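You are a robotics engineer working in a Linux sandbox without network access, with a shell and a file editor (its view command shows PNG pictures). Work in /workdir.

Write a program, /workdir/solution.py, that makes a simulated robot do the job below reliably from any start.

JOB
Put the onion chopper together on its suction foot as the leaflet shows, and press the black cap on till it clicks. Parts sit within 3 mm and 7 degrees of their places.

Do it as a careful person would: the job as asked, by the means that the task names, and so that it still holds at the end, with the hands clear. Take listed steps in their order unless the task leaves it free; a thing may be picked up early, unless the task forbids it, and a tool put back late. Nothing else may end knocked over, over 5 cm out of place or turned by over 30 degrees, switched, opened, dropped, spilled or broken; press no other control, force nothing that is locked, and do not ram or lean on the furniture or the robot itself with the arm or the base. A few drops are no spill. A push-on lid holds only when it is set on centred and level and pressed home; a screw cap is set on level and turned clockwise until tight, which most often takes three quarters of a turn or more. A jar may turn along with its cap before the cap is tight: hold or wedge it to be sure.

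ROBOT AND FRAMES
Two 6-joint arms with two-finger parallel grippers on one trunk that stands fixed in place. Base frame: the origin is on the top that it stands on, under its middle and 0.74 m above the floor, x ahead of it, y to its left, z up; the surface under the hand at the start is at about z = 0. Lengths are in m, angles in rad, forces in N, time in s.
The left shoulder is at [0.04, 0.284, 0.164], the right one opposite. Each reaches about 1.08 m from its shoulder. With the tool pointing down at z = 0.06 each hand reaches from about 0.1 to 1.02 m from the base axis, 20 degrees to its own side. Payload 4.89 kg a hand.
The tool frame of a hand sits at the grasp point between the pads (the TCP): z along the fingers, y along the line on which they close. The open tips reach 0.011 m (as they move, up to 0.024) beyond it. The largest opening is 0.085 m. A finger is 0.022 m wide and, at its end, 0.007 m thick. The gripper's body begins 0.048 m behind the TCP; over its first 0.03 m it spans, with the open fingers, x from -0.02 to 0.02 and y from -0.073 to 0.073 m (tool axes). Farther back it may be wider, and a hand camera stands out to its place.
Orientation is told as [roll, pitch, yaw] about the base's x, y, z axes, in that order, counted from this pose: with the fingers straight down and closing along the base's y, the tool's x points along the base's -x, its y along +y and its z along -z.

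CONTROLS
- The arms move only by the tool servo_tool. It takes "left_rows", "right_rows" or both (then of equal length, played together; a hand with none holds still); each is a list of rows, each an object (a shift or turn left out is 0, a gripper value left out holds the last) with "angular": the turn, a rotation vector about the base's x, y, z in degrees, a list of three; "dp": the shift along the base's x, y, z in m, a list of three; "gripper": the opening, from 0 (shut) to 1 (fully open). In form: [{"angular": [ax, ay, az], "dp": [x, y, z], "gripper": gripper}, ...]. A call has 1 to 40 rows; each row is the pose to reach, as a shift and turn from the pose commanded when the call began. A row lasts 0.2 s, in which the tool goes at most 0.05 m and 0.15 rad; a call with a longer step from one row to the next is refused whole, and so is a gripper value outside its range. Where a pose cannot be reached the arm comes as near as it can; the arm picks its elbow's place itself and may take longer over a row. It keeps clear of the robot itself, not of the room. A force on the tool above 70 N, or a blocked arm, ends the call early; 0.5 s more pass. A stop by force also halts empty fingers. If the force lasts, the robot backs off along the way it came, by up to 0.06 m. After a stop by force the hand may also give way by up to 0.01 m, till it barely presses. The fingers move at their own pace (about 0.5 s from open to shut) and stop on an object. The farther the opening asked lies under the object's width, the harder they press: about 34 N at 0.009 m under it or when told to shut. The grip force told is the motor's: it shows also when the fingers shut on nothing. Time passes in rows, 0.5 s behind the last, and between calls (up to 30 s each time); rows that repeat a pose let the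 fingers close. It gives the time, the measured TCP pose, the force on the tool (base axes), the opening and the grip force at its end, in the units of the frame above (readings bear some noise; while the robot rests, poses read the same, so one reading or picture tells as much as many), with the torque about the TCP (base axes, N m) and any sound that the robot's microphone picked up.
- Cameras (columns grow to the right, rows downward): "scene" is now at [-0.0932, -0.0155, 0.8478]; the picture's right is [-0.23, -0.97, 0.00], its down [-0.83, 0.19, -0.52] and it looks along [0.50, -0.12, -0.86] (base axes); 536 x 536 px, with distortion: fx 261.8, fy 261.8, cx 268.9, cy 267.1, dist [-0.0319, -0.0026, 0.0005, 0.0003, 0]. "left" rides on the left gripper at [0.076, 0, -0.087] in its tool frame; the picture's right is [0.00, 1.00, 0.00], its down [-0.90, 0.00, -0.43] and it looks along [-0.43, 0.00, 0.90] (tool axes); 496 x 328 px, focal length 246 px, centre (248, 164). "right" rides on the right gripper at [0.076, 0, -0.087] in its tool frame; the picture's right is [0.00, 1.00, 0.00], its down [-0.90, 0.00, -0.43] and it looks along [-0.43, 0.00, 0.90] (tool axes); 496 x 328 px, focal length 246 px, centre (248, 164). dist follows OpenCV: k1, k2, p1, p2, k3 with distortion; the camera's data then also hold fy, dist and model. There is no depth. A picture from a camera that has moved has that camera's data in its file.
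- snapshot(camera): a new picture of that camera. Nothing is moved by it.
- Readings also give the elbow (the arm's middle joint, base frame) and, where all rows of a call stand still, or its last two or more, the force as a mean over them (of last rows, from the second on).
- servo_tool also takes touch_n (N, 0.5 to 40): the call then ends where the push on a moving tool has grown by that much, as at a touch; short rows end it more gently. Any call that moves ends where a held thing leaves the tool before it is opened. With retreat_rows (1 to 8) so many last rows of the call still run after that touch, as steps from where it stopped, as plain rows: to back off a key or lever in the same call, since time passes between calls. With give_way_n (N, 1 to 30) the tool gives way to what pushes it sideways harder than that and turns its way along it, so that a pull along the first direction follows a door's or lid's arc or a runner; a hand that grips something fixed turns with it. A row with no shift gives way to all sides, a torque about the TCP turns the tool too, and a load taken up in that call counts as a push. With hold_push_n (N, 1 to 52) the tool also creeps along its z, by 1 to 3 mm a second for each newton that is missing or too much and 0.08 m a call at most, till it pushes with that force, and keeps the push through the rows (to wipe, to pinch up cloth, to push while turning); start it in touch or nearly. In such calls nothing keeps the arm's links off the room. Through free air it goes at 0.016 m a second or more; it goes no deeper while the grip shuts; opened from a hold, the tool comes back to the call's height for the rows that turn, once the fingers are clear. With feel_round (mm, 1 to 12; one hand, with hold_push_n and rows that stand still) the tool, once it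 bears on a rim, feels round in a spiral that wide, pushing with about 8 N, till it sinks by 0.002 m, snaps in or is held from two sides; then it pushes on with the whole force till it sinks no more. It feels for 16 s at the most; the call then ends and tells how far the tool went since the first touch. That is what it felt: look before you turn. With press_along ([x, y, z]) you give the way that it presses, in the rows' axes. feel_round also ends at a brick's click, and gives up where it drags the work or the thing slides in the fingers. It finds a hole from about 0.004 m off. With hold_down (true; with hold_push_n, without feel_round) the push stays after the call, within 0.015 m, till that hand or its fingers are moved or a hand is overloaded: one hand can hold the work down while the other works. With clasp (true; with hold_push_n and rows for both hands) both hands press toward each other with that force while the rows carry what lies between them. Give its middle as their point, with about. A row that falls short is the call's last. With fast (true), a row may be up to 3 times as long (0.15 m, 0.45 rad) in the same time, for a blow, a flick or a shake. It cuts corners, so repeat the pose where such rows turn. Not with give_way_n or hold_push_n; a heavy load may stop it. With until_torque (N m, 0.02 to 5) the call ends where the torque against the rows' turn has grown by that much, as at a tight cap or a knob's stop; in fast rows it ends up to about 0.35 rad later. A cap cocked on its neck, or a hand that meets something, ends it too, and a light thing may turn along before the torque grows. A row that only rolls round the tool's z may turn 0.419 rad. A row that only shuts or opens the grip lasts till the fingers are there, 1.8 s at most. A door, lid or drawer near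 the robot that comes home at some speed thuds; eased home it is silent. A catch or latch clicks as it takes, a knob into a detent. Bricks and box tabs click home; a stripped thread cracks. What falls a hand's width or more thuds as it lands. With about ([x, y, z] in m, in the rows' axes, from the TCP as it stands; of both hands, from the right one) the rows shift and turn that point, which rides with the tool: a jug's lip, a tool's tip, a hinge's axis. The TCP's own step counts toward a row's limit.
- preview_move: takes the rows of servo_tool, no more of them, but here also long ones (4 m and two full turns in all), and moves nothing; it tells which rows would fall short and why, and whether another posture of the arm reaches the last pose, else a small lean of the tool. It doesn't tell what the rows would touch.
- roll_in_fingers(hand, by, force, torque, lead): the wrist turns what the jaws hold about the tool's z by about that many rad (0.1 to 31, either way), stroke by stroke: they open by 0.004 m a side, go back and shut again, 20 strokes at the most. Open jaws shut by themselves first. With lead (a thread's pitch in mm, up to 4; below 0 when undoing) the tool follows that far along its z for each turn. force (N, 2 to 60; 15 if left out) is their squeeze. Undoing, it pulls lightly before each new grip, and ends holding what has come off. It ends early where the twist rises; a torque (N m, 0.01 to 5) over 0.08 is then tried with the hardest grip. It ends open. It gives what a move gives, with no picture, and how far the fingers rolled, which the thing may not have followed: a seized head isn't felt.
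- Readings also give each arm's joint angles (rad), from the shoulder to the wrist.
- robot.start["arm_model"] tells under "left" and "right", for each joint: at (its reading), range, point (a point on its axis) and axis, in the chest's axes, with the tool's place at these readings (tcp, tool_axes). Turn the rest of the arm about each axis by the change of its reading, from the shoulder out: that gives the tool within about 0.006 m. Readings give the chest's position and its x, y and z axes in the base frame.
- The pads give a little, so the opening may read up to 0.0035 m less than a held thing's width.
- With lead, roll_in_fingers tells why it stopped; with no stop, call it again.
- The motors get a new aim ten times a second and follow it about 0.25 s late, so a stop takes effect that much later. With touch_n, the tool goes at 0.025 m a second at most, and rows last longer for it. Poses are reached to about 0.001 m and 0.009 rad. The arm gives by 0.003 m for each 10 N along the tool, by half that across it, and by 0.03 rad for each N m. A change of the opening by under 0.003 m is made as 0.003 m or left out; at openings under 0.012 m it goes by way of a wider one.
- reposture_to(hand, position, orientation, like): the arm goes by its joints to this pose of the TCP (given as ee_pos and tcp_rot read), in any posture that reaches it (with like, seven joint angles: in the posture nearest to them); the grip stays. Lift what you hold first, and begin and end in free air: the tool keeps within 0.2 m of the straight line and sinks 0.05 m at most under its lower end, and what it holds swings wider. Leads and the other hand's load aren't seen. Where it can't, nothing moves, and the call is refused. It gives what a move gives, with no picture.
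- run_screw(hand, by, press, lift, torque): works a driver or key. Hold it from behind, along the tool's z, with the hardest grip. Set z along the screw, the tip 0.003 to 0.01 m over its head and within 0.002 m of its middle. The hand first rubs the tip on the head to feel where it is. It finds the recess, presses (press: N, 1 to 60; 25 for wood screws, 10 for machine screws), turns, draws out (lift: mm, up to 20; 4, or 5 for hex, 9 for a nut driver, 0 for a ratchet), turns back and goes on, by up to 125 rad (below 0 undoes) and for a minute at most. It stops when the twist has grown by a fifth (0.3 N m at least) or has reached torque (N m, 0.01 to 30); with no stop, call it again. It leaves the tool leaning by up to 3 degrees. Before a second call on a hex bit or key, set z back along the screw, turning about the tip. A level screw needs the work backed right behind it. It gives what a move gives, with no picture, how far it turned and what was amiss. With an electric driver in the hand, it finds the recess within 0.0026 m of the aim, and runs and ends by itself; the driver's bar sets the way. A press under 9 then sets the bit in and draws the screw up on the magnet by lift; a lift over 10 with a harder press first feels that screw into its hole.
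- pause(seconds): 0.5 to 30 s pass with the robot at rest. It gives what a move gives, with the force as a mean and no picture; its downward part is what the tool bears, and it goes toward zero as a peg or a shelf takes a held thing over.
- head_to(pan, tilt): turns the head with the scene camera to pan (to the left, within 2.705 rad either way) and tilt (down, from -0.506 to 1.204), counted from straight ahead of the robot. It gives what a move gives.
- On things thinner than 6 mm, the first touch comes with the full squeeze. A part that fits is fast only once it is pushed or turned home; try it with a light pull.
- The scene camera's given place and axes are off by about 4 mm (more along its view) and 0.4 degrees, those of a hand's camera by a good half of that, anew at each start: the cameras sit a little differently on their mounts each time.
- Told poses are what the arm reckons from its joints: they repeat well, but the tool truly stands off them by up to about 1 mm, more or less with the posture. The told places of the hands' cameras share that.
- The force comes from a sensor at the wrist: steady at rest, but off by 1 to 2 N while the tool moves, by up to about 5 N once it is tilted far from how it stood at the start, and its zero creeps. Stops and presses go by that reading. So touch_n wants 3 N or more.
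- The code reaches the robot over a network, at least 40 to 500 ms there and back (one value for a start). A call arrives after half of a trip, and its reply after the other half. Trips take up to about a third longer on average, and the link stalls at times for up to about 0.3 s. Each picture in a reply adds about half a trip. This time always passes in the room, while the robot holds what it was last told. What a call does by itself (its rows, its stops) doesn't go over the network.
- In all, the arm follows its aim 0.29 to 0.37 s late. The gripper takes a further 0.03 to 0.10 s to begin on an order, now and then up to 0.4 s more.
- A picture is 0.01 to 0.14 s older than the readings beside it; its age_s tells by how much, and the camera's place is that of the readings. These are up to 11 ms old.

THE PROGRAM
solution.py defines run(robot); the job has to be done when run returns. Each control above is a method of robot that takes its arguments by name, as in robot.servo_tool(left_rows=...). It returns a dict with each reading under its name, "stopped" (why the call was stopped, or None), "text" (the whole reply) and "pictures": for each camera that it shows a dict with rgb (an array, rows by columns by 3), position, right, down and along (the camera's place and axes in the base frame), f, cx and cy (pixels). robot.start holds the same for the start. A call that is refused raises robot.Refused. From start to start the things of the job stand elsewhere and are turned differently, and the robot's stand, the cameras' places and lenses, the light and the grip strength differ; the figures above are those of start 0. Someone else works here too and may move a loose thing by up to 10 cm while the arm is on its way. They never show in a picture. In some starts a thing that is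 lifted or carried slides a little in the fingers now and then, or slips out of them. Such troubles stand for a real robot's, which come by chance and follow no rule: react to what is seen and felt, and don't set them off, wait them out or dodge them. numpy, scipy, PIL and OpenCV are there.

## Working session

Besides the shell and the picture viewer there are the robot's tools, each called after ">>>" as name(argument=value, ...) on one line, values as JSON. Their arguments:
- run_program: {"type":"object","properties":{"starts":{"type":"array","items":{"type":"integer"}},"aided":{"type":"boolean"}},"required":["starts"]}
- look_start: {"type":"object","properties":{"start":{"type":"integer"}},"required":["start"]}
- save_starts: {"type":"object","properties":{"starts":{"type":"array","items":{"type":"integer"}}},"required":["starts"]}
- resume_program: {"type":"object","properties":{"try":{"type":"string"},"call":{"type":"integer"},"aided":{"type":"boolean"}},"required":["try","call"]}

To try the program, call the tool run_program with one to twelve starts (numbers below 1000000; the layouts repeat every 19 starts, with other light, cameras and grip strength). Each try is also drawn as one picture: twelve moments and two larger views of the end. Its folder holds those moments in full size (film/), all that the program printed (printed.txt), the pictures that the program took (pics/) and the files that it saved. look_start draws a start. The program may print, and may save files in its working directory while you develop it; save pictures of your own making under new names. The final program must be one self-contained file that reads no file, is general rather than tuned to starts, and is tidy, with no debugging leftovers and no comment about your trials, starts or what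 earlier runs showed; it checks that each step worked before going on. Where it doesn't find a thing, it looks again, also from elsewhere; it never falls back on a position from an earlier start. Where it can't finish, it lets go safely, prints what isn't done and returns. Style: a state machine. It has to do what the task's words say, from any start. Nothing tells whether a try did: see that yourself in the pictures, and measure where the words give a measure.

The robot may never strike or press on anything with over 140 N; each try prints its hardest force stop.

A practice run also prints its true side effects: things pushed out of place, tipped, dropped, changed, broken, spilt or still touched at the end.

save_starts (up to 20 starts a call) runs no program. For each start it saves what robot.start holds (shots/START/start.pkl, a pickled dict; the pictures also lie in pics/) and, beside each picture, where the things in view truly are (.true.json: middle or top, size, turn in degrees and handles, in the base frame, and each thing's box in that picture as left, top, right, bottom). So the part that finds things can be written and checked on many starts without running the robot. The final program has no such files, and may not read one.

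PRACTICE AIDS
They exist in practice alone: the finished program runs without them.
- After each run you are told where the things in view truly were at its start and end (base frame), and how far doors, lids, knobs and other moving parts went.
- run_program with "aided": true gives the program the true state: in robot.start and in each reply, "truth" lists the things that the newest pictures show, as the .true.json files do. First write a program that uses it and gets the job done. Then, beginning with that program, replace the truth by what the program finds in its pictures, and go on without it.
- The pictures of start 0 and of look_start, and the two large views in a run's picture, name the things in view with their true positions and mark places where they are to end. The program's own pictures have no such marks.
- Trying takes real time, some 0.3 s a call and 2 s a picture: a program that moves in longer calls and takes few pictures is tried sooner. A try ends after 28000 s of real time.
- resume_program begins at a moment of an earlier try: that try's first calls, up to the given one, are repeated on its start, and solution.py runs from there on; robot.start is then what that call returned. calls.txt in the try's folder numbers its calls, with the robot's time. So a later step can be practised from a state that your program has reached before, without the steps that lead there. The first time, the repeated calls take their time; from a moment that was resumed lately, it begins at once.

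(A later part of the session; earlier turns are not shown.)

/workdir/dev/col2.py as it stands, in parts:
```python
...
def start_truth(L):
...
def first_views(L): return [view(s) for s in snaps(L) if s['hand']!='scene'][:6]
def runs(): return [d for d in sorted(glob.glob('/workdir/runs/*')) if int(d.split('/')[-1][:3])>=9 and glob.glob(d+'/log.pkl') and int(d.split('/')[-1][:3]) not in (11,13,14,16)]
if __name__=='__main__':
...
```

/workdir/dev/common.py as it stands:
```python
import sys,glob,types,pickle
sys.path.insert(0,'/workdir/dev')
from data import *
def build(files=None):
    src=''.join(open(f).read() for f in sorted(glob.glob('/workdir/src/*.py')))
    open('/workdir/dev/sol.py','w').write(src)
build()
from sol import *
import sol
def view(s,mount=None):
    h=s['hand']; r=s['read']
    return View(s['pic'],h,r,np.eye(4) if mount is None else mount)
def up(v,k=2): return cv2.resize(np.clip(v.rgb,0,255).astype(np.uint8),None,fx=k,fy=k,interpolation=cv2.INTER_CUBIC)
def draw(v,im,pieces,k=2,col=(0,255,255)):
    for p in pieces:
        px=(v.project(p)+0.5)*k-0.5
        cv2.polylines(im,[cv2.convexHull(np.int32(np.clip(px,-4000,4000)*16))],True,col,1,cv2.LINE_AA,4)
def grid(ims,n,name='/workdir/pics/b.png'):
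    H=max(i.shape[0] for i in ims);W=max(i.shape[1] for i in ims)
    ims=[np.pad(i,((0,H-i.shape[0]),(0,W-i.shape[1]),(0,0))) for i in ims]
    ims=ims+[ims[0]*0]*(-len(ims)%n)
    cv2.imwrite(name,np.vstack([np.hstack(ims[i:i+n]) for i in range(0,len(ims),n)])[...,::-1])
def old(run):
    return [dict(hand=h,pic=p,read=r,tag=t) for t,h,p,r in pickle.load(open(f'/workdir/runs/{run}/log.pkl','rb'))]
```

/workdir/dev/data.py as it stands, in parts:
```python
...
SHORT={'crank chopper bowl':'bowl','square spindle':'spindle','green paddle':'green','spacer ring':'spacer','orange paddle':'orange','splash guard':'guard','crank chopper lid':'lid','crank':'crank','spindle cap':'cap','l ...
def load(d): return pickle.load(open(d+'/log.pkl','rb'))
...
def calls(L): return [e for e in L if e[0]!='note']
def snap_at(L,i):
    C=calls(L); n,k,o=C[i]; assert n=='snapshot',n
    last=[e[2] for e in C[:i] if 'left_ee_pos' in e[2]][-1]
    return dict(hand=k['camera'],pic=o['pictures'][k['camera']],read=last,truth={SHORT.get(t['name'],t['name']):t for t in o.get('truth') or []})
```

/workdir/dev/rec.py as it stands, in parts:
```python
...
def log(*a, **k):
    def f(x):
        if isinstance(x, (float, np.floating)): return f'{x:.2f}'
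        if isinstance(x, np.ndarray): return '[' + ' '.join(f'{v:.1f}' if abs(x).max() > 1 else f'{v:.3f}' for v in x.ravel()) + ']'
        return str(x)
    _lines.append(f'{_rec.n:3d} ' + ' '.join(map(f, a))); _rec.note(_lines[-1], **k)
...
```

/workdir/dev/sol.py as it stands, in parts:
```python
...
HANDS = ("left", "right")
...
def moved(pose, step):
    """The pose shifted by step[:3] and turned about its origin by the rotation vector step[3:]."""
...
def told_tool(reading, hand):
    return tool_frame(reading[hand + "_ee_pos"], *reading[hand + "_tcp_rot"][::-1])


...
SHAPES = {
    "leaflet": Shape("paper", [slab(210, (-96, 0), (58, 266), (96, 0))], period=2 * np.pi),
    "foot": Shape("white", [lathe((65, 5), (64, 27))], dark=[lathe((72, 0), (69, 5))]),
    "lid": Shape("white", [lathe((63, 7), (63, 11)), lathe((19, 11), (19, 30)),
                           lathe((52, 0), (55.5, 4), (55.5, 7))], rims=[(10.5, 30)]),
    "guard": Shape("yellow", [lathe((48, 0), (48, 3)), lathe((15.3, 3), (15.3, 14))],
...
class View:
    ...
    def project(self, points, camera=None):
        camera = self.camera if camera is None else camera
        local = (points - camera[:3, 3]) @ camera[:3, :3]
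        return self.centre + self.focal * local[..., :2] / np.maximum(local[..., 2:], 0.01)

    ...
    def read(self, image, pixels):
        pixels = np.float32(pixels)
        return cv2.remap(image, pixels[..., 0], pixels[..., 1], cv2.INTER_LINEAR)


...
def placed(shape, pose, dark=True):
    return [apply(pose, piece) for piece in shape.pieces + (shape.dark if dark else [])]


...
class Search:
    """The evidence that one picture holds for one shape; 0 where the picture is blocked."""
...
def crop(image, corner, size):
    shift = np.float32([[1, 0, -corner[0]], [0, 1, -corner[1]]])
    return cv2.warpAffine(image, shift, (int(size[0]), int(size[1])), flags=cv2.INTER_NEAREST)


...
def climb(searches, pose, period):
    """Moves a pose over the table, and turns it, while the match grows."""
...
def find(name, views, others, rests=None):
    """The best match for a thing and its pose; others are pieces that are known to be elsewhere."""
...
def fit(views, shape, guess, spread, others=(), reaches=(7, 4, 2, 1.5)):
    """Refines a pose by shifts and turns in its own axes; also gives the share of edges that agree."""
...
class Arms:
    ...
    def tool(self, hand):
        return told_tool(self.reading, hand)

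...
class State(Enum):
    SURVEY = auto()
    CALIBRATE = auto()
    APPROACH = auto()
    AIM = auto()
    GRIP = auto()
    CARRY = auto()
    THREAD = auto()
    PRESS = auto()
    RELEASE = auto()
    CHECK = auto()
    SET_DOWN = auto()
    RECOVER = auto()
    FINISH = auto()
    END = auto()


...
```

```bash
cd /workdir/dev; cat > t10.py <<'E'
from col2 import *
def one(d):
    L=load(d); T=start_truth(L); V=first_views(L)
    if len(V)<6 or 'lid' not in T or 'leaflet' not in T: return None
    oth=placed(SHAPES['leaflet'],T['leaflet'])
    s,foot=find('foot',V,oth+placed(SHAPES['lid'],T['lid']))
    out=[]
    for n in ('foot','lid'):
        S=[Search(v,SHAPES[n],oth) for v in V]
        for P in (foot,T['lid']):
            sc,p=climb(S,P,0); out+=[sc,fit(V,SHAPES[n],p,[0.003,0.003,0,0,0,0],oth,(4,2))[0]]
    return d[-7:],np.round(out,2)
if __name__=='__main__':
    from multiprocessing import Pool
    cv2.setNumThreads(1)
    R=[r for r in Pool(2).map(one,runs()) if r]
    A=np.array([r[1] for r in R]); print('foot@foot(m,a) foot@lid lid@foot lid@lid'); print(A.min(0),A.max(0),sep='\n')
    print('margins',(A[:,0]-A[:,2]).min(),(A[:,1]-A[:,3]).min(),(A[:,6]-A[:,4]).min(),(A[:,7]-A[:,5]).min())
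    print([r for r in R if '45' in r[0]])
E
time python3 t10.py
```

```text
foot@foot(m,a) foot@lid lid@foot lid@lid
[0.68 0.38 0.64 0.17 0.42 0.28 0.72 0.4 ]
[0.88 0.74 0.72 0.42 0.58 0.54 0.88 0.95]
margins 0.0 0.04999999999999999 0.22999999999999998 -0.020000000000000018
[('start45', array([0.68, 0.5 , 0.68, 0.42, 0.49, 0.38, 0.72, 0.46]))]
real	0m23.632s
user	0m41.479s
sys	0m3.128s
```

```bash
cd /workdir/dev; cat > ev.py <<'E'
"""summarise logs: python3 ev.py '018_*' [-m]"""
import sys,glob,re,collections,numpy as np
M=collections.defaultdict(list)
for d in sorted(sum([glob.glob('/workdir/runs/'+a) for a in sys.argv[1:] if a[0]!='-'],[])):
    try: L=open(d+'/log.txt').read().split('\n')
    except FileNotFoundError: continue
    out=[]; holds=0; pend=[]
    for l in L:
        w=l.split()
        if len(w)<2: continue
        num=lambda: [float(x) for x in re.search(r'\[(.*?)\]',l).group(1).split()]
        if w[1] in('find','fit','bestfit','hold','cal'): pend.append(l)
        if w[1]=='hold':
            holds+=1; v=num()
            if max(map(abs,v[:3]))>2.7 or max(map(abs,v[3:]))>3 or float(w[3])<0.5: out.append(l)
        if w[1] in('STOPPED',) or 'RAISED' in l or (w[1]=='heard' and w[2]!='snap'): out.append(l[:130])
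        if w[1].isupper() and w[1]!='STOPPED':
            ok='RAISED' not in l
            if w[1]=='THREAD' and holds>1: out.append(l+f' tries {holds}')
            if w[1]=='APPROACH' and len(w)>9 and (float(w[w.index('lean')+1])>0 or 'False' in w): out.append(l)
            if w[1]=='AIM' and w[3]!='GRIP': out+=pend+[l]
            if w[1]=='CHECK' and sum(' fit ' in p for p in pend)>1: out+=pend
            for p in pend:
                u=p.split()
                if not ok: continue
                if u[1]=='cal': M['cal'].append((float(u[2]),d[-7:]))
                elif u[1]=='find': M[f'{w[1]} find {u[2]}'].append((float(u[4]),d[-7:]))
                else: M[f'{w[1]} {u[1]} {u[2]}'].append((float(u[3]),d[-7:]))
                if w[1]=='CHECK' and u[1]=='fit': M['-dist '+u[2]].append((-np.linalg.norm([float(x) for x in re.search(r'\[(.*?)\]',p).group(1).split()][:3]),d[-7:]))
            if w[1]=='THREAD' and ok and float(w[5])<9: M['-short'].append((-float(w[5]),d[-7:]))
            pend=[]; holds=0
    if '-q' not in sys.argv:
        print('==',d.split('/')[-1]); [print('  ',' '.join(o.split())) for o in out[:14]]
if '-m' in sys.argv:
    G=collections.defaultdict(list)
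    for k,v in M.items(): v.sort(); G[k.rsplit(' ',1)[0]].append(f'{k.split()[-1]} {v[0][0]:.2f}({v[0][1].split("t")[-1]})/{v[len(v)//2][0]:.2f}')
    for k,v in G.items(): print(k+':',', '.join(v))
E
python3 ev.py '018_start3*' '018_start4[0-36-9]' '018_start50' -m
```

```text
== 018_start38
   267 APPROACH -> AIM crank right [0.247 -0.537 0.029] lean 0.30 twist -0.39 55 True cpu 3.1
   301 APPROACH -> AIM cap left [0.396 -0.046 0.028] lean 0.15 twist -0.91 52 True cpu 2.8
== 018_start39
== 018_start40
   76 hold bowl 0.76 [-1.3 0.0 -6.6 0.0 1.4 0.0]
   137 hold green 0.89 [2.9 0.0 -0.8 0.1 1.1 -7.4]
   305 APPROACH -> AIM cap left [0.286 -0.042 0.028] lean 0.15 twist -0.77 52 True cpu 1.0
   318 hold cap 0.89 [-7.5 0.0 -0.8 0.0 -0.6 0.0]
== 018_start42
   92 find spindle 1 0.71 [497.3 336.6 -0.0] 0.00
   92 fit spindle 0.96 [0.0 0.2 0.0 0.0 0.0 5.5]
   92 AIM -> APPROACH cpu 0.1
   221 STOPPED stopped in row 6 (right hand): the held thing left the tool; the commanded pose is now the
   221 CARRY RAISED Setback('it slipped out of the fingers')
   325 hold crank 0.62 [-5.3 0.0 -3.7 0.0 0.4 -1.1]
== 018_start43
   101 hold spindle 0.93 [0.4 0.0 -4.7 0.0 0.9 0.0]
   133 hold green 0.85 [1.9 0.0 -7.0 0.0 0.2 -9.6]
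   172 hold spacer 0.89 [1.0 0.0 -2.8 0.0 1.4 0.0]
   189 hold spacer 0.95 [2.3 0.0 -3.6 0.0 1.7 0.0]
   199 THREAD -> RELEASE short 23.76 cpu 0.8 tries 6
   311 STOPPED stopped in row 13 (left hand): the held thing left the tool; the commanded pose is now the
   311 CARRY RAISED Setback('it slipped out of the fingers')
   357 hold crank 0.52 [-3.3 0.0 -2.5 0.0 2.0 1.8]
== 018_start46
   221 hold guard 0.88 [0.5 0.0 -6.4 0.0 0.2 0.0]
   273 APPROACH -> AIM crank left [0.171 -0.343 0.028] lean 0.15 twist -1.65 55 True cpu 3.6
== 018_start47
   79 hold bowl 0.84 [-1.0 0.0 -7.2 0.0 0.7 0.0]
   82 THREAD -> RELEASE short 1.20 cpu 0.3 tries 2
   104 hold spindle 0.94 [0.4 0.0 -4.2 0.0 0.6 0.0]
   131 hold green 0.89 [1.5 0.0 -0.3 0.0 0.2 -8.6]
== 018_start48
   76 hold bowl 0.51 [-3.3 0.0 -1.1 0.0 2.3 0.0]
   125 hold green 0.92 [-0.4 0.0 -0.9 0.0 0.2 7.8]
   180 THREAD -> RELEASE short 28.59 cpu 0.5 tries 4
   208 hold orange 0.79 [-0.8 0.0 -2.7 0.0 4.4 0.0]
   294 hold crank 0.71 [-0.3 0.0 -1.6 0.0 5.1 -0.4]
   312 APPROACH -> AIM cap left [0.125 0.019 0.028] lean 0.15 twist -1.77 52 True cpu 0.9
== 018_start49
   64 AIM RAISED Setback('it is not where it was')
   64 find bowl 1 0.23 [503.1 104.7 0.0] 0.00
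   64 AIM RAISED Setback('it is not where it was')
   105 STOPPED stopped in row 9 (left hand): the held thing left the tool; the commanded pose is now the
   105 CARRY RAISED Setback('it slipped out of the fingers')
   216 hold green 0.69 [0.2 0.0 -1.5 0.0 0.0 -7.8]
   219 THREAD -> RELEASE short 44.19 cpu 0.5 tries 2
   268 hold orange 0.79 [-1.1 0.0 -0.1 0.0 -0.3 5.4]
   332 STOPPED stopped in row 6 (left hand): the held thing left the tool; the commanded pose is now the
   332 CARRY RAISED Setback('it slipped out of the fingers')
   408 hold crank 0.64 [-1.5 0.0 -1.8 0.0 3.3 0.5]
   439 APPROACH -> AIM cap left [0.197 -0.392 0.028] lean 0.15 twist -1.16 52 True cpu 12.3
== 018_start50
   63 AIM RAISED Setback('it is not where it was')
   63 find bowl 1 0.00 None None
   63 AIM RAISED Setback('it is not where it was')
   196 APPROACH -> AIM green left [0.104 0.265 0.030] lean 0.80 twist -1.16 55 False cpu 41.2
   390 hold crank 0.74 [4.6 0.0 -0.6 0.1 -7.5 -0.7]
   402 hold crank 0.56 [3.0 0.0 -1.8 0.1 -8.6 0.4]
   408 hold crank 0.66 [-1.5 0.0 3.2 0.0 0.3 0.1]
   414 hold crank 0.52 [-3.0 0.0 0.6 0.0 0.0 -1.0]
   416 THREAD -> RELEASE short -3.25 cpu 1.4 tries 5
   429 APPROACH -> AIM cap left [0.092 0.013 0.029] lean 0.50 twist -1.89 52 True cpu 1.9
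SURVEY find: leaflet 0.47(38)/0.54, foot 0.77(47)/0.83, lid 0.77(40)/0.84, guard 0.72(49)/0.80, green 0.48(50)/0.69, orange 0.50(40)/0.62, spacer 0.44(43)/0.57, crank 0.58(38)/0.69, spindle 0.58(40)/0.64, cap 0.41(39)/0.48, bowl 0.30(39)/0.37
cal: cal 0.89(40)/0.91
AIM find: bowl 0.27(46)/0.41, spindle 0.62(46)/0.67, green 0.70(46)/0.72, spacer 0.53(39)/0.59, orange 0.60(40)/0.67, guard 0.58(49)/0.77, lid 0.78(49)/0.79, crank 0.61(39)/0.71, cap 0.45(48)/0.50
AIM fit: bowl 0.56(40)/0.79, spindle 0.92(43)/0.96, green 0.85(49)/0.93, spacer 0.78(43)/0.96, orange 0.92(46)/0.94, guard 0.92(49)/1.00, lid 0.93(49)/0.98, crank 0.69(48)/0.78, cap 0.46(40)/0.96
THREAD hold: bowl 0.51(48)/0.77, spindle 0.92(46)/0.97, green 0.69(49)/0.89, spacer 0.87(50)/0.94, orange 0.74(38)/0.79, guard 0.80(49)/0.91, lid 0.78(49)/0.96, crank 0.52(43)/0.66, cap 0.89(40)/0.95
-short: -short -2.14(42)/0.07
CHECK fit: bowl 0.67(40)/0.78, spindle 0.95(46)/0.99, green 0.84(40)/0.86, spacer 0.69(43)/0.82, orange 0.83(42)/0.89, guard 0.98(40)/0.99, lid 0.85(38)/0.88, crank 0.52(38)/0.55, cap 0.72(43)/0.86
-dist: bowl -2.16(40)/-1.30, spindle -2.45(50)/-2.07, green -2.29(49)/-1.55, spacer -1.98(48)/-1.22, orange -2.41(49)/-1.37, guard -2.04(43)/-1.65, lid -2.09(50)/-1.26, crank -2.88(43)/-1.74, cap -2.16(38)/-1.52
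CHECK bestfit: shaft 0.38(49)/0.64
SET_DOWN hold: green 0.92(50)/0.92
```

```bash
cd /workdir/dev; cat > thr.py <<'E'
from common import *
def hub(t,n):
    c=np.array(t['centre'],float); y=np.radians(t['yaw'])
    if n=='crank': c[:2]-=0.030*np.array([np.cos(y),np.sin(y)])
    return c
d=glob.glob('/workdir/runs/'+sys.argv[1])[0]; name=sys.argv[2]; C=calls(load(d))
for i in range(int(sys.argv[3]),int(sys.argv[4])):
    n,k,o=C[i]; T={SHORT.get(t['name'],t['name']):t for t in o.get('truth') or []}
    h=[a[:-5] for a in k if a.endswith('_rows')]
    if n=='servo_tool':
        h=h[0]; print(i,'touch' if 'touch_n' in k else 'move ',np.round(np.array(o[h+'_ee_pos'])*1000,1),np.round(np.degrees(o[h+'_tcp_rot']),1),o[h+'_contact_force'],o[h+'_grip_width'],'STOP' if o['stopped'] else '')
    if n=='snapshot' and name in T:
        t=T[name]; print(i,'   true',hub(t,name)*1000,t['yaw'],t['tilt'],t['foot_top_z'],'| spindle',T.get('spindle',{}).get('centre'),T.get('spindle',{}).get('yaw'),T.get('spindle',{}).get('tilt'))
E
python3 thr.py 018_start43 spacer 168 200; grep -E ' cal |hold spacer' ../runs/018_start43/log.txt; python3 thr.py 018_start48 spacer 158 181;  grep -E ' cal |hold spacer' ../runs/018_start48/log.txt; python3 thr.py 018_start50 crank 385 417;  grep -E ' cal |hold crank' ../runs/018_start50/log.txt
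```

```text
168 move  [369.7 -50.6 176.2] [ -0.3   0.  -46.2] [-0.8, 0.0, -0.1] 0.03 
169 move  [370.9 -50.6 176.2] [ -0.3   0.  -46.2] [-0.7, -0.3, -0.2] 0.03 
170 touch [370.1 -51.  158.2] [  0.1  -0.2 -46.2] [-1.0, 0.2, 1.6] 0.03 STOP
171 move  [370.4 -50.7 164.2] [  0.1  -0.3 -46.2] [-0.4, 0.0, -0.5] 0.03 
172    true [371. -51. 144.] 87.0 0 [0.137, 0.152] | spindle [0.37, -0.051, 0.082] 89.0 0
173 move  [372.2 -52.5 164. ] [  0.1   0.5 -46.7] [-1.1, -0.1, -0.4] 0.03 
174 move  [372.2 -52.5 164. ] [  0.1  -0.3 -46.2] [-0.7, -0.2, -0.4] 0.03 
175 touch [372.1 -52.3 159.1] [  0.1  -0.2 -46.2] [-0.9, 0.0, 1.0] 0.03 STOP
176 move  [372.  -52.3 164.4] [  0.1  -0.3 -46.2] [-1.0, -0.2, -0.1] 0.03 
177    true [373. -53. 145.] 87.0 0 [0.138, 0.152] | spindle [0.37, -0.051, 0.082] 89.0 0
178 move  [372.8 -50.1 164.6] [ -0.3   0.1 -46.7] [-0.8, 0.0, -0.2] 0.03 
179 move  [372.8 -50.3 164.6] [  0.4   0.1 -46.2] [-0.9, -0.3, -0.2] 0.03 
180 move  [372.8 -49.1 164.2] [  0.1  -0.3 -46.2] [-1.1, -0.3, 0.0] 0.03 
181 touch [372.9 -49.7 161.5] [  0.1  -0.3 -46.2] [-0.8, 0.2, 0.1] 0.03 STOP
182 move  [373.  -49.6 167.7] [  0.1  -0.3 -46.2] [-0.7, -0.1, 0.3] 0.03 
183    true [374. -50. 148.] 88.0 0 [0.141, 0.155] | spindle [0.37, -0.051, 0.082] 89.0 0
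184 move  [371.1 -47.6 167.4] [ -0.3   0.1 -46.7] [-1.1, -0.4, -0.1] 0.03 
185 move  [371.2 -48.8 167.3] [ -0.3   0.1 -46.2] [-1.0, -0.5, 0.1] 0.03 
186 move  [370.  -47.8 168.5] [  0.4   0.1 -46.2] [-0.7, -0.1, -0.1] 0.03 
187 touch [370.3 -48.7 158.9] [  0.1  -0.1 -46.4] [-1.0, -0.3, 0.8] 0.03 STOP
188 move  [370.3 -47.6 165. ] [  0.2  -0.1 -46.4] [-0.2, -0.2, -0.8] 0.03 
189    true [371. -48. 145.] 87.0 0 [0.138, 0.152] | spindle [0.37, -0.051, 0.082] 89.0 0
190 move  [368.4 -49.9 165. ] [  0.2  -0.1 -46.4] [-1.0, -0.2, -0.4] 0.03 
191 move  [368.5 -48.7 164.9] [ -0.2   0.2 -46.4] [-0.9, 0.1, -0.1] 0.03 
192 touch [369.1 -48.8 158.4] [ -0.4  -0.1 -46.4] [-1.1, -0.2, 0.5] 0.03 STOP
193 move  [368.4 -48.3 164.2] [  0.    0.2 -46.4] [-1.2, -0.4, 0.2] 0.03 
194    true [369. -48. 145.] 87.0 0 [0.137, 0.152] | spindle [0.37, -0.051, 0.082] 89.0 0
195 move  [370.6 -50.3 164.1] [ -0.4  -0.2 -46.4] [-0.8, -0.5, 0.1] 0.03 
196 move  [370.6 -51.5 164.3] [  0.    0.2 -46.4] [-1.0, 0.0, 0.2] 0.03 
197 move  [370.7 -50.4 164.3] [  0.4  -0.1 -46.4] [-0.8, 0.0, 0.3] 0.03 
198 touch [370.  -50.7 105.6] [  0.    0.2 -46.4] [-1.1, -0.2, 0.4] 0.03 
199 touch [370.  -50.5  99.6] [  0.    0.2 -46.4] [-0.9, 0.0, 0.6] 0.03 
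 42   cal 0.91 [368.8 -50.7]
 61   cal 0.90 [370.3 -50.6]
166   hold spacer 0.92 [1.1 0.0 -2.5 0.0 1.0 0.0]
172   hold spacer 0.89 [1.0 0.0 -2.8 0.0 1.4 0.0]
177   hold spacer 0.91 [1.2 0.0 -2.3 0.0 1.4 0.0]
183   hold spacer 0.88 [1.0 0.0 -2.3 0.0 1.4 0.0]
189   hold spacer 0.95 [2.3 0.0 -3.6 0.0 1.7 0.0]
194   hold spacer 0.94 [0.0 0.0 -0.1 0.0 1.0 0.0]
158 move  [270.7 -50.5 176.1] [ 0.  -0.6 45.6] [0.2, -0.3, 0.3] 0.0301 
159 move  [271.5 -50.7 175.8] [ 0.1  0.2 45.1] [0.1, -0.6, 0.3] 0.0301 
160 move  [271.4 -50.7 175.8] [ 0.1  0.2 45.6] [0.1, 0.1, 0.2] 0.0301 
161 touch [271.5 -51.  155.1] [ 0.1  0.2 45.6] [-0.3, 0.1, 1.8] 0.0301 STOP
162 move  [271.4 -51.  161.1] [ 0.1  0.2 45.6] [-0.2, -0.2, 0.0] 0.0301 
163    true [272. -50. 145.] -150.0 0 [0.138, 0.152] | spindle [0.27, -0.051, 0.082] -87.0 0
164 move  [272.5 -48.9 160.9] [-0.3 -0.2 45.6] [0.0, -0.2, 0.5] 0.0301 
165 move  [272.5 -48.9 160.9] [ 0.1  0.2 45.1] [-0.1, 0.4, 0.2] 0.0301 
166 move  [273.4 -50.  161.9] [ 0.1  0.2 45.6] [-0.3, -0.3, -0.1] 0.0301 
167 touch [273.1 -50.1 155.8] [ 0.1  0.2 45.6] [-0.3, -0.4, 1.7] 0.0301 STOP
168 move  [272.8 -50.  161.8] [ 0.1  0.2 45.6] [0.3, -0.2, 0.0] 0.0301 
169    true [273. -49. 145.] -150.0 0 [0.138, 0.153] | spindle [0.27, -0.051, 0.082] -87.0 0
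170 move  [270.9 -47.9 161.7] [-0.3 -0.1 45.6] [0.6, -0.3, 0.6] 0.0301 
171 move  [270.7 -49.1 161.7] [ 0.1  0.2 45.1] [0.6, 0.2, 0.4] 0.0301 
172 move  [269.6 -48.1 161.5] [ 0.  -0.4 45.5] [0.3, -0.5, -0.4] 0.0301 
173 touch [270.6 -48.1 155.7] [ 0.  -0.3 45.5] [-0.2, 0.1, 1.8] 0.0301 STOP
174 move  [270.5 -48.1 162. ] [ 0.  -0.4 45.5] [0.1, 0.0, 0.2] 0.0301 
175    true [271. -47. 146.] -150.0 0 [0.139, 0.153] | spindle [0.27, -0.051, 0.082] -87.0 0
176 move  [268.3 -49.9 162. ] [ 0.1  0.4 45.5] [0.5, 0.7, 0.7] 0.0301 
177 move  [269.3 -50.1 161.8] [ 0.  -0.4 45.5] [0.0, 0.1, 0.4] 0.0301 
178 move  [268.4 -51.2 161.8] [ 0.1  0.3 45.5] [1.1, 0.2, 0.7] 0.0301 
179 touch [268.9 -49.7 101.9] [-0.3  0.  45. ] [0.6, -0.4, 0.6] 0.0301 
180 touch [268.8 -49.7 100.8] [-0.3  0.  45. ] [0.5, 0.2, 0.5] 0.0301 
 42   cal 0.92 [271.1 -50.8]
 61   cal 0.91 [270.0 -49.2]
157   hold spacer 0.93 [1.2 0.0 0.7 0.0 0.9 0.0]
163   hold spacer 0.93 [1.2 0.0 0.6 0.0 1.1 0.0]
169   hold spacer 0.95 [1.1 0.0 0.5 0.0 1.2 0.0]
175   hold spacer 0.96 [1.1 0.0 0.7 0.0 1.4 0.0]
385 move  [ 181.1 -298.2   26.1] [   0.3    0.2 -114.3] [-0.3, 0.3, 1.1] 0.0552 
386 move  [ 181.  -298.2   27. ] [   0.5   -0.2 -114.3] [-0.6, 0.0, 0.8] 0.0288 
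388 move  [ 240.5 -163.7  164.8] [ 0.1  0.  11.4] [-0.4, 0.1, 0.3] 0.0288 
389 move  [270.  -99.2 194.4] [ 0.1  0.2 90.3] [-0.6, 0.0, 0.2] 0.0288 
390    true [270. -99. 191.] -90.0 1 [0.169, 0.213] | spindle [0.271, -0.1, 0.082] 89.0 0
391 move  [269.1 -97.5 177.8] [-0.5 -7.8 91.2] [-0.8, -0.3, 1.2] 0.0288 
392 move  [269.6 -98.1 176.9] [ 0.  -7.3 91.1] [-0.7, -0.1, 0.9] 0.0288 
393 move  [269.8 -98.  177.8] [ 0.5 -7.4 90.6] [-0.5, -0.6, 0.4] 0.0288 
394 touch [269.4 -99.1 161.1] [-0.1 -7.4 91.1] [-0.7, -0.7, 0.7] 0.0288 STOP
395 move  [269.4 -98.2 167.5] [-0.1 -7.4 91.1] [-1.0, -0.2, 0.5] 0.0288 
396    true [269.47642781 -97.00456915 163.        ] -89.0 3 [0.138, 0.187] | spindle [0.271, -0.1, 0.082] 89.0 0
397 move  [269.4 -98.2 167.3] [-0.2 -8.  94.9] [-1.4, -0.6, 0.4] 0.0288 
398 move  [269.7 -98.1 167.3] [ 0.4 -7.2 95.3] [-0.9, -0.5, 1.0] 0.0288 
399 move  [268.4 -98.3 168. ] [-0.2 -7.7 94.7] [-0.4, -0.6, 0.6] 0.0288 
400 touch [269.8 -98.4 160.1] [-0.3 -7.4 94.8] [-0.6, -0.3, 0.7] 0.0288 STOP
401 move  [269.3 -97.3 166.8] [ 0.2 -7.4 94.7] [-0.9, -0.4, 0.7] 0.0288 
402    true [268.38532772 -95.11415906 164.        ] -85.0 1 [0.141, 0.186] | spindle [0.271, -0.1, 0.082] 90.0 1
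403 move  [ 269.3 -100.2  167. ] [ -0.3 -16.3  90.6] [-1.4, -0.8, 0.7] 0.0288 
404 move  [269.5 -99.2 167. ] [  0.2 -16.3  91. ] [-1.1, -1.1, 1.3] 0.0288 
405 move  [269.3 -99.6 166.3] [ -0.3 -16.3  90.6] [-1.2, -0.7, 0.3] 0.0288 
406 touch [ 270.1 -100.1  160.4] [  0.2 -15.8  90.5] [-1.2, -0.9, 1.9] 0.0288 STOP
407 move  [ 270.  -100.1  166.5] [  0.2 -15.8  90.5] [-1.0, -0.7, 0.6] 0.0288 
408    true [270. -96. 162.] -90.0 4 [0.136, 0.187] | spindle [0.27, -0.099, 0.082] 89.0 1
409 move  [269.1 -99.3 166.8] [  0.2 -16.4  94.4] [-1.1, -0.8, 0.9] 0.0288 
410 move  [269.1 -99.4 166.7] [ -0.4 -16.3  95.1] [-1.3, -0.3, 1.1] 0.0288 
411 move  [270.4 -99.2 166.6] [  0.2 -15.9  94.4] [-0.8, -0.5, 0.8] 0.0288 
412 touch [269.9 -99.8 159.5] [  0.  -15.6  94.4] [-1.3, -0.8, 1.7] 0.0288 STOP
413 move  [270.  -99.6 165.8] [  0.  -16.1  94.5] [-1.6, -0.6, 0.7] 0.0288 
414    true [268.90730579 -95.07307849 163.        ] -86.0 1 [0.14, 0.186] | spindle [0.27, -0.099, 0.082] 89.0 1
415 move  [ 269.4 -102.2  165.7] [  0.  -16.2  91.8] [-1.1, -0.1, 0.6] 0.0288 
416 touch [ 269.6 -102.7  143.5] [ -0.1 -16.1  91.8] [-1.5, -0.5, 1.4] 0.0288 
 41   cal 0.90 [270.6 -99.9]
 60   cal 0.94 [269.5 -99.1]
390   hold crank 0.74 [4.6 0.0 -0.6 0.1 -7.5 -0.7]
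396   hold crank 0.61 [-1.3 0.0 -1.1 0.0 -1.0 0.3]
402   hold crank 0.56 [3.0 0.0 -1.8 0.1 -8.6 0.4]
408   hold crank 0.66 [-1.5 0.0 3.2 0.0 0.3 0.1]
414   hold crank 0.52 [-3.0 0.0 0.6 0.0 0.0 -1.0]
```

```bash
cd /workdir/dev; cat >> common.py <<'E'
def notes(L,tag):
    """yields (index of last snapshot, note dict, words, mounts) for notes with this tag"""
    i=-1; M={}; s=None
    for n,k,o in L:
        if n!='note':
            i+=1
            if n=='snapshot': s=i
            continue
        w=k['tag'].split()
        if w[1]=='cal': M[k['hand']]=k['mount']
        if w[1]==tag: yield s,k,w,dict(M)
def vat(L,i,M):
    s=snap_at(L,i); v=view(s,M.get(s['hand'])); v.truth=s['truth']; return v
E
cat > v1.py <<'E'
from common import *
ims=[]
for r in ('018_start50','018_start43','018_start48','018_start42','018_start38','018_start49'):
    L=load('/workdir/runs/'+r)
    for i,k,w,M in notes(L,'hold'):
        if w[2]=='crank':
            v=vat(L,i,M); im=up(v,3); draw(v,im,placed(SHAPES['crank'],v.tool@k['hold']),3); ims.append(im[150:900,480:1020].copy()); cv2.putText(ims[-1],r[-2:],(5,25),0,0.8,(255,255,0),2); break
grid(ims,3)
E
python3 v1.py; cat > cmd.py <<'E'
from common import *
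C=calls(load('/workdir/runs/018_start43'))
cmd={h:told_tool(C[0][2],h) for h in HANDS}
for i,(n,k,o) in enumerate(C[:110]):
    if n!='servo_tool': continue
    h=[a[:-5] for a in k if a.endswith('_rows')][0]; r=k[h+'_rows'][-1]
    cmd[h]=moved(cmd[h],[*r.get('dp',(0,0,0)),*np.radians(r.get('angular',(0,0,0)))]); m=told_tool(o,h)
    e=(m[:3,3]-cmd[h][:3,3])*1000; a=np.degrees(cv2.Rodrigues(m[:3,:3]@cmd[h][:3,:3].T)[0].ravel())
    if i>55: print(i,h[0],len(k[h+'_rows']),np.round(np.array(r.get('dp',(0,0,0)))*1000,1),'err',e.round(1),a.round(2),o[h+'_joint angles'][3:],'STOP' if o['stopped'] else '')
    if o['stopped']: cmd[h][2,3]=m[2,3]
E
python3 cmd.py
```

```text
57 l 18 [-0.2 -0.1 -0.4] err [ 0.5 -0.   0.3] [ 0.09  0.09 -0.13] [1.819, 2.056, 1.571, 1.566] 
60 l 10 [ 0.1 -0.1 99.9] err [ 0.2  0.1 -0.1] [0.09 0.1  0.32] [1.655, 1.81, 1.571, 1.574] 
63 l 17 [  44.2  154.2 -112.4] err [0.2 0.  0.1] [0.21 0.16 0.13] [2.077, 2.128, 1.571, 0.049] 
65 l 3 [0 0 0] err [0.1 0.  0.1] [0.21 0.16 0.13] [2.077, 2.128, 1.571, 0.049] 
66 l 4 [ -0.7   0.2 -25.2] err [ 0.6 -0.   0.3] [-0.17  0.01 -0.06] [2.121, 2.215, 1.566, 0.047] 
67 l 2 [-0.5  0.1 -0.1] err [ 0.  -0.1  0.4] [-0.07 -0.22  0.26] [2.119, 2.21, 1.574, 0.061] 
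68 l 2 [ 0.6  0.1 -0.1] err [0.6 0.3 0.7] [0.04 0.05 0.08] [2.112, 2.199, 1.571, 0.047] 
69 l 18 [ -0.5  -0.4 -65.3] err [0.5 0.6 0.5] [ 0.17 -0.07 -0.11] [2.192, 2.409, 1.574, 0.051] 
70 l 3 [0 0 0] err [0.6 0.6 0.6] [ 0.07 -0.03 -0.11] [2.192, 2.409, 1.573, 0.049] 
72 l 11 [ -41.6 -154.5   54.2] err [0.2 0.5 0.5] [-0.19 -0.13  0.2 ] [1.885, 2.19, 1.569, -0.033] 
74 l 3 [  0.4   0.1 -18.9] err [-0.5  0.1  0.5] [ 0.09 -0.18 -0.01] [1.899, 2.231, 1.574, -0.038] 
75 l 2 [ 0.6  0.4 -0. ] err [ 0.2 -0.1  0.2] [-0.11 -0.22  0.3 ] [1.904, 2.239, 1.569, -0.033] 
76 l 2 [-0.7  0.2  0.4] err [0.2 0.5 0.4] [0.09 0.15 0.15] [1.897, 2.224, 1.571, -0.04] 
77 l 14 [  0.   -0.6 -24.2] err [ 0.4 -0.2  5.3] [0.01 0.07 0.06] [1.92, 2.285, 1.571, -0.038] STOP
78 l 3 [0 0 0] err [ 0.4 -0.2  0. ] [0.01 0.07 0.06] [1.92, 2.285, 1.571, -0.04] 
79 l 8 [  0.   -0.  136.9] err [0.4 0.4 0.4] [0.01 0.07 0.06] [1.742, 1.936, 1.571, -0.04] 
80 l 3 [0 0 0] err [0.4 0.4 0.3] [0.01 0.07 0.06] [1.742, 1.936, 1.571, -0.04] 
82 l 6 [ -0.3   0.1 -10.3] err [ 0.4  0.3 -0. ] [ 0.04  0.06 -0.05] [1.759, 1.96, 1.571, -0.433] 
85 l 7 [0.  0.1 0.3] err [ 0.4  0.2 -0.4] [-0.12  0.11  0.05] [1.759, 1.962, 1.571, 0.356] 
88 l 10 [-66.9 224.4  17.6] err [ 0.7 -0.3 -0.1] [-0.15  0.08 -0.  ] [2.231, 1.854, 1.571, 0.248] 
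90 l 3 [0 0 0] err [ 0.8 -0.4 -0.1] [-0.03  0.06 -0.12] [2.231, 1.854, 1.573, 0.25] 
91 l 4 [ -1.9   1.8 -25.3] err [-0.2  0.2  0.1] [0.07 0.17 0.14] [2.29, 1.925, 1.571, 0.438] 
92 l 2 [ 1.  -0.6 -0.1] err [ 0.  -0.4  0.1] [0.18 0.29 0.28] [2.286, 1.927, 1.571, 0.44] 
93 l 2 [-0.2  0.5 -0. ] err [0.3 0.1 0.5] [-0.23  0.39 -0.04] [2.292, 1.929, 1.564, 0.422] 
94 l 18 [ -0.2  -0.5 -65.3] err [0.6 0.5 0.2] [-0.1   0.11  0.17] [2.417, 2.157, 1.574, 0.44] 
95 l 2 [-0.3 -0.4  0.3] err [ 0.6 -0.1 -0.1] [ 0.02 -0.17  0.37] [2.416, 2.157, 1.574, 0.443] 
96 l 2 [-0.   0.5  0.3] err [ 0.2 -0.8 -0.3] [0.19 0.12 0.05] [2.412, 2.147, 1.571, 0.433] 
97 l 2 [0.5 0.7 0.3] err [ 0.8 -0.2  0.6] [-0.21 -0.07  0.19] [2.419, 2.155, 1.567, 0.433] 
98 l 3 [0 0 0] err [ 0.7 -0.2  0.6] [-0.09 -0.12  0.19] [2.417, 2.154, 1.567, 0.433] 
100 l 19 [  67.9 -226.2   86.1] err [ 0.7 -0.3  0.1] [0.02 0.11 0.31] [1.731, 1.918, 1.569, 0.749] 
102 l 3 [ -0.3   0.1 -13.8] err [ 0.6 -0.1  0.6] [0.13 0.34 0.42] [1.756, 1.953, 1.569, 0.749] 
103 l 2 [ 0.1 -0.2 -0.4] err [0.5 0.  0.9] [0.25 0.06 0.02] [1.761, 1.962, 1.574, 0.742] 
104 l 2 [ 0.1 -0.1 -0.3] err [0.3 0.3 0.1] [-0.15 -0.23  0.13] [1.768, 1.974, 1.569, 0.749] 
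105 l 27 [  0.2  -0.3 -51.2] err [ 0.9 -0.3  0.7] [-0.04 -0.06  0.25] [1.831, 2.086, 1.569, 0.749] 
106 l 3 [0 0 0] err [ 0.9 -0.3  0.6] [-0.04 -0.06  0.25] [1.831, 2.086, 1.569, 0.749] 
107 l 5 [ 0.  -0.  61.6] err [ 0.6 -0.2  0.2] [-0.04 -0.06  0.25] [1.738, 1.93, 1.569, 0.749] 
108 l 3 [0 0 0] err [ 0.6 -0.2  0.1] [-0.04 -0.06  0.25] [1.738, 1.93, 1.569, 0.749] 
```

View /workdir/pics/b.png

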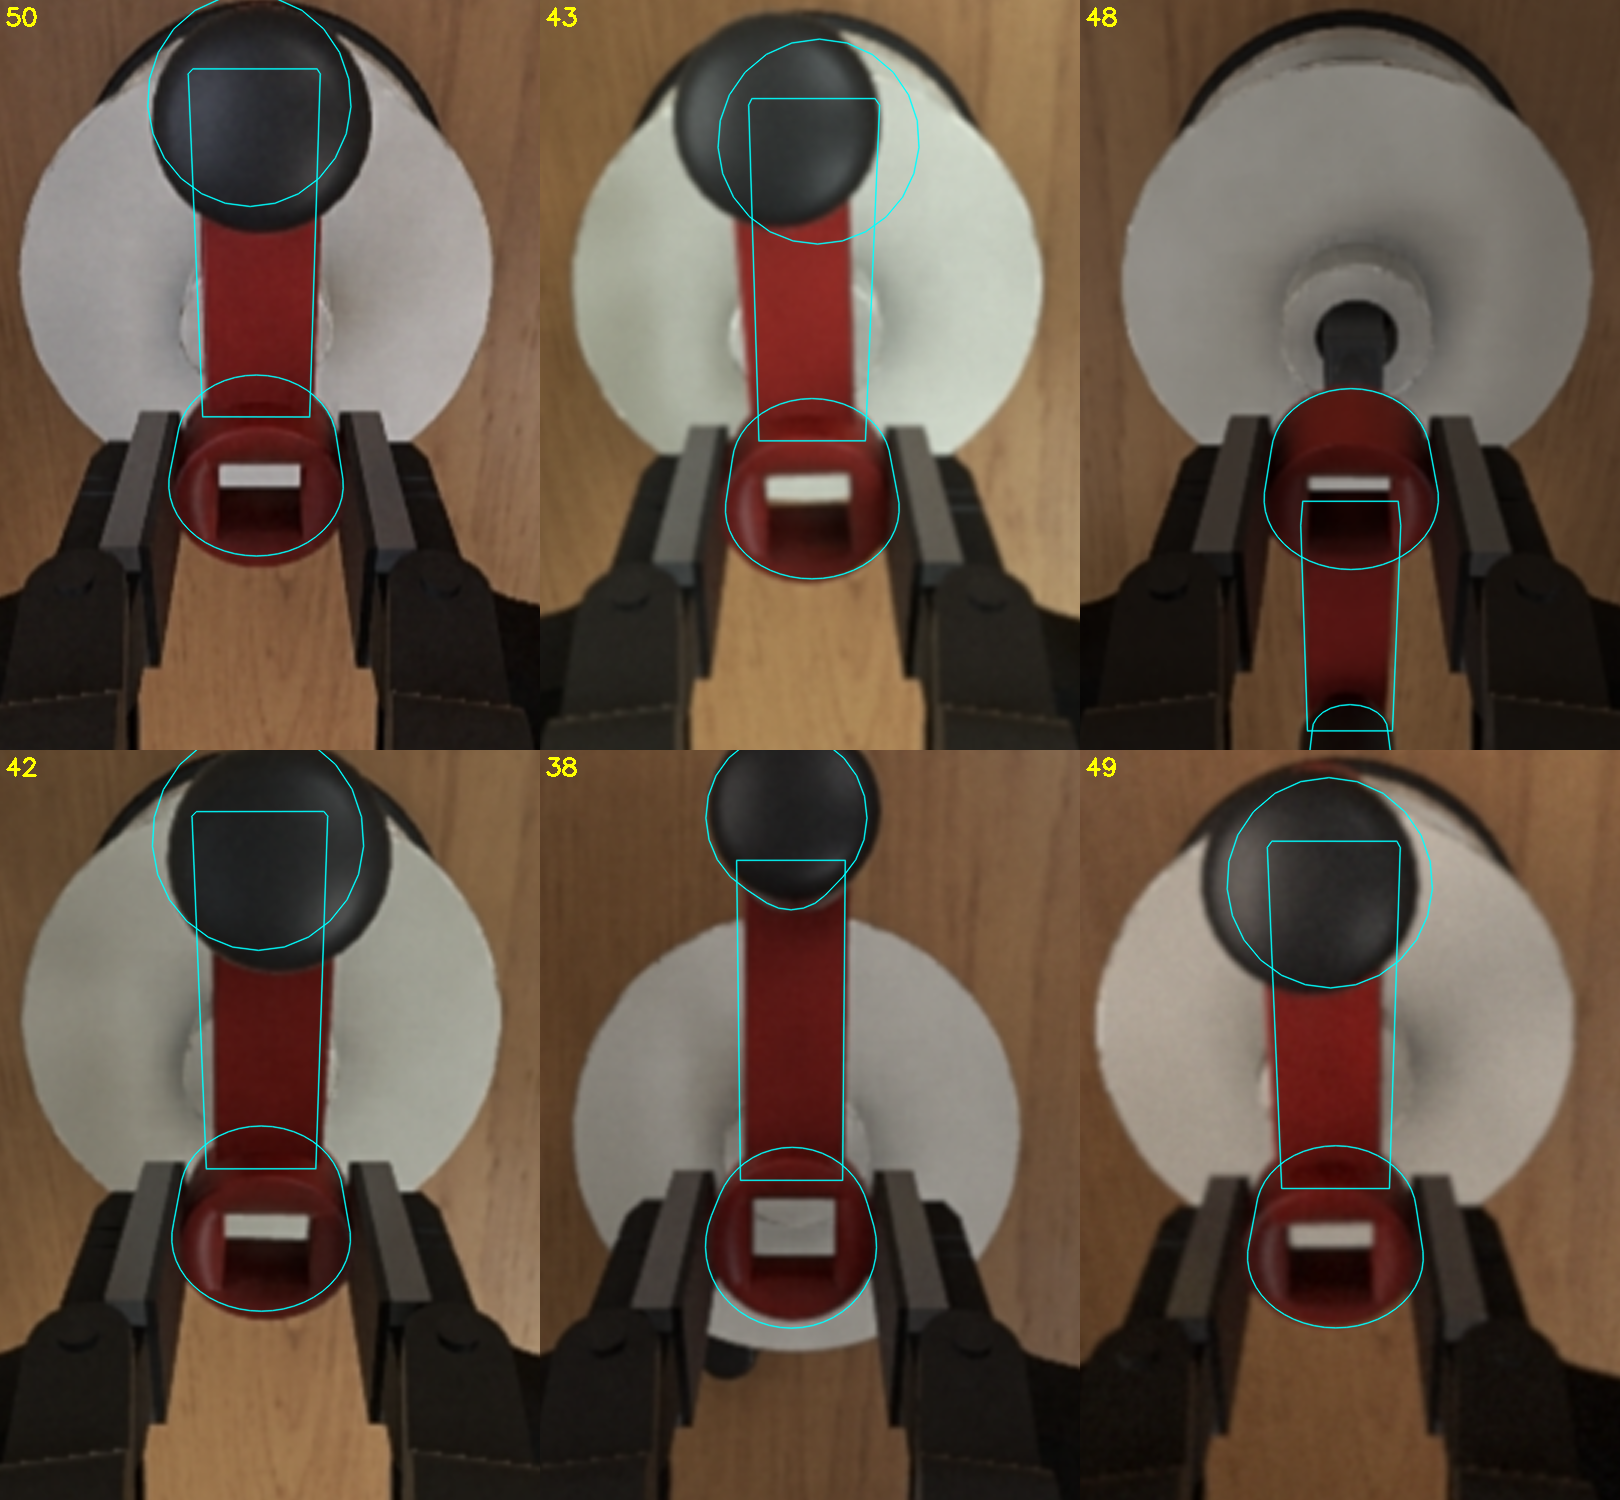

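```bash
cd /workdir/dev; cat > v2.py <<'E'
from common import *
ims=[]
def zoom(v,shape,P,k=6,half=48):
    c=v.project(np.vstack(placed(shape,P))); c=(c.min(0)+c.max(0))/2
    im=up(v,k); raw=im.copy(); draw(v,im,placed(shape,P),k)
    f=lambda a: crop(a,np.int32((c-half)*k),(2*half*k,2*half*k))
    return f(im)
if __name__=='__main__':
  for r in ('018_start50','018_start48','018_start38'):
    L=load('/workdir/runs/'+r)
    for i,k,w,M in notes(L,'fit'):
        if w[2]=='crank': ims.append(zoom(vat(L,i,M),SHAPES['crank'],k['pose'],4,68))
  grid(ims[:6],3)
E
python3 v2.py
```

```text
(no output)
```

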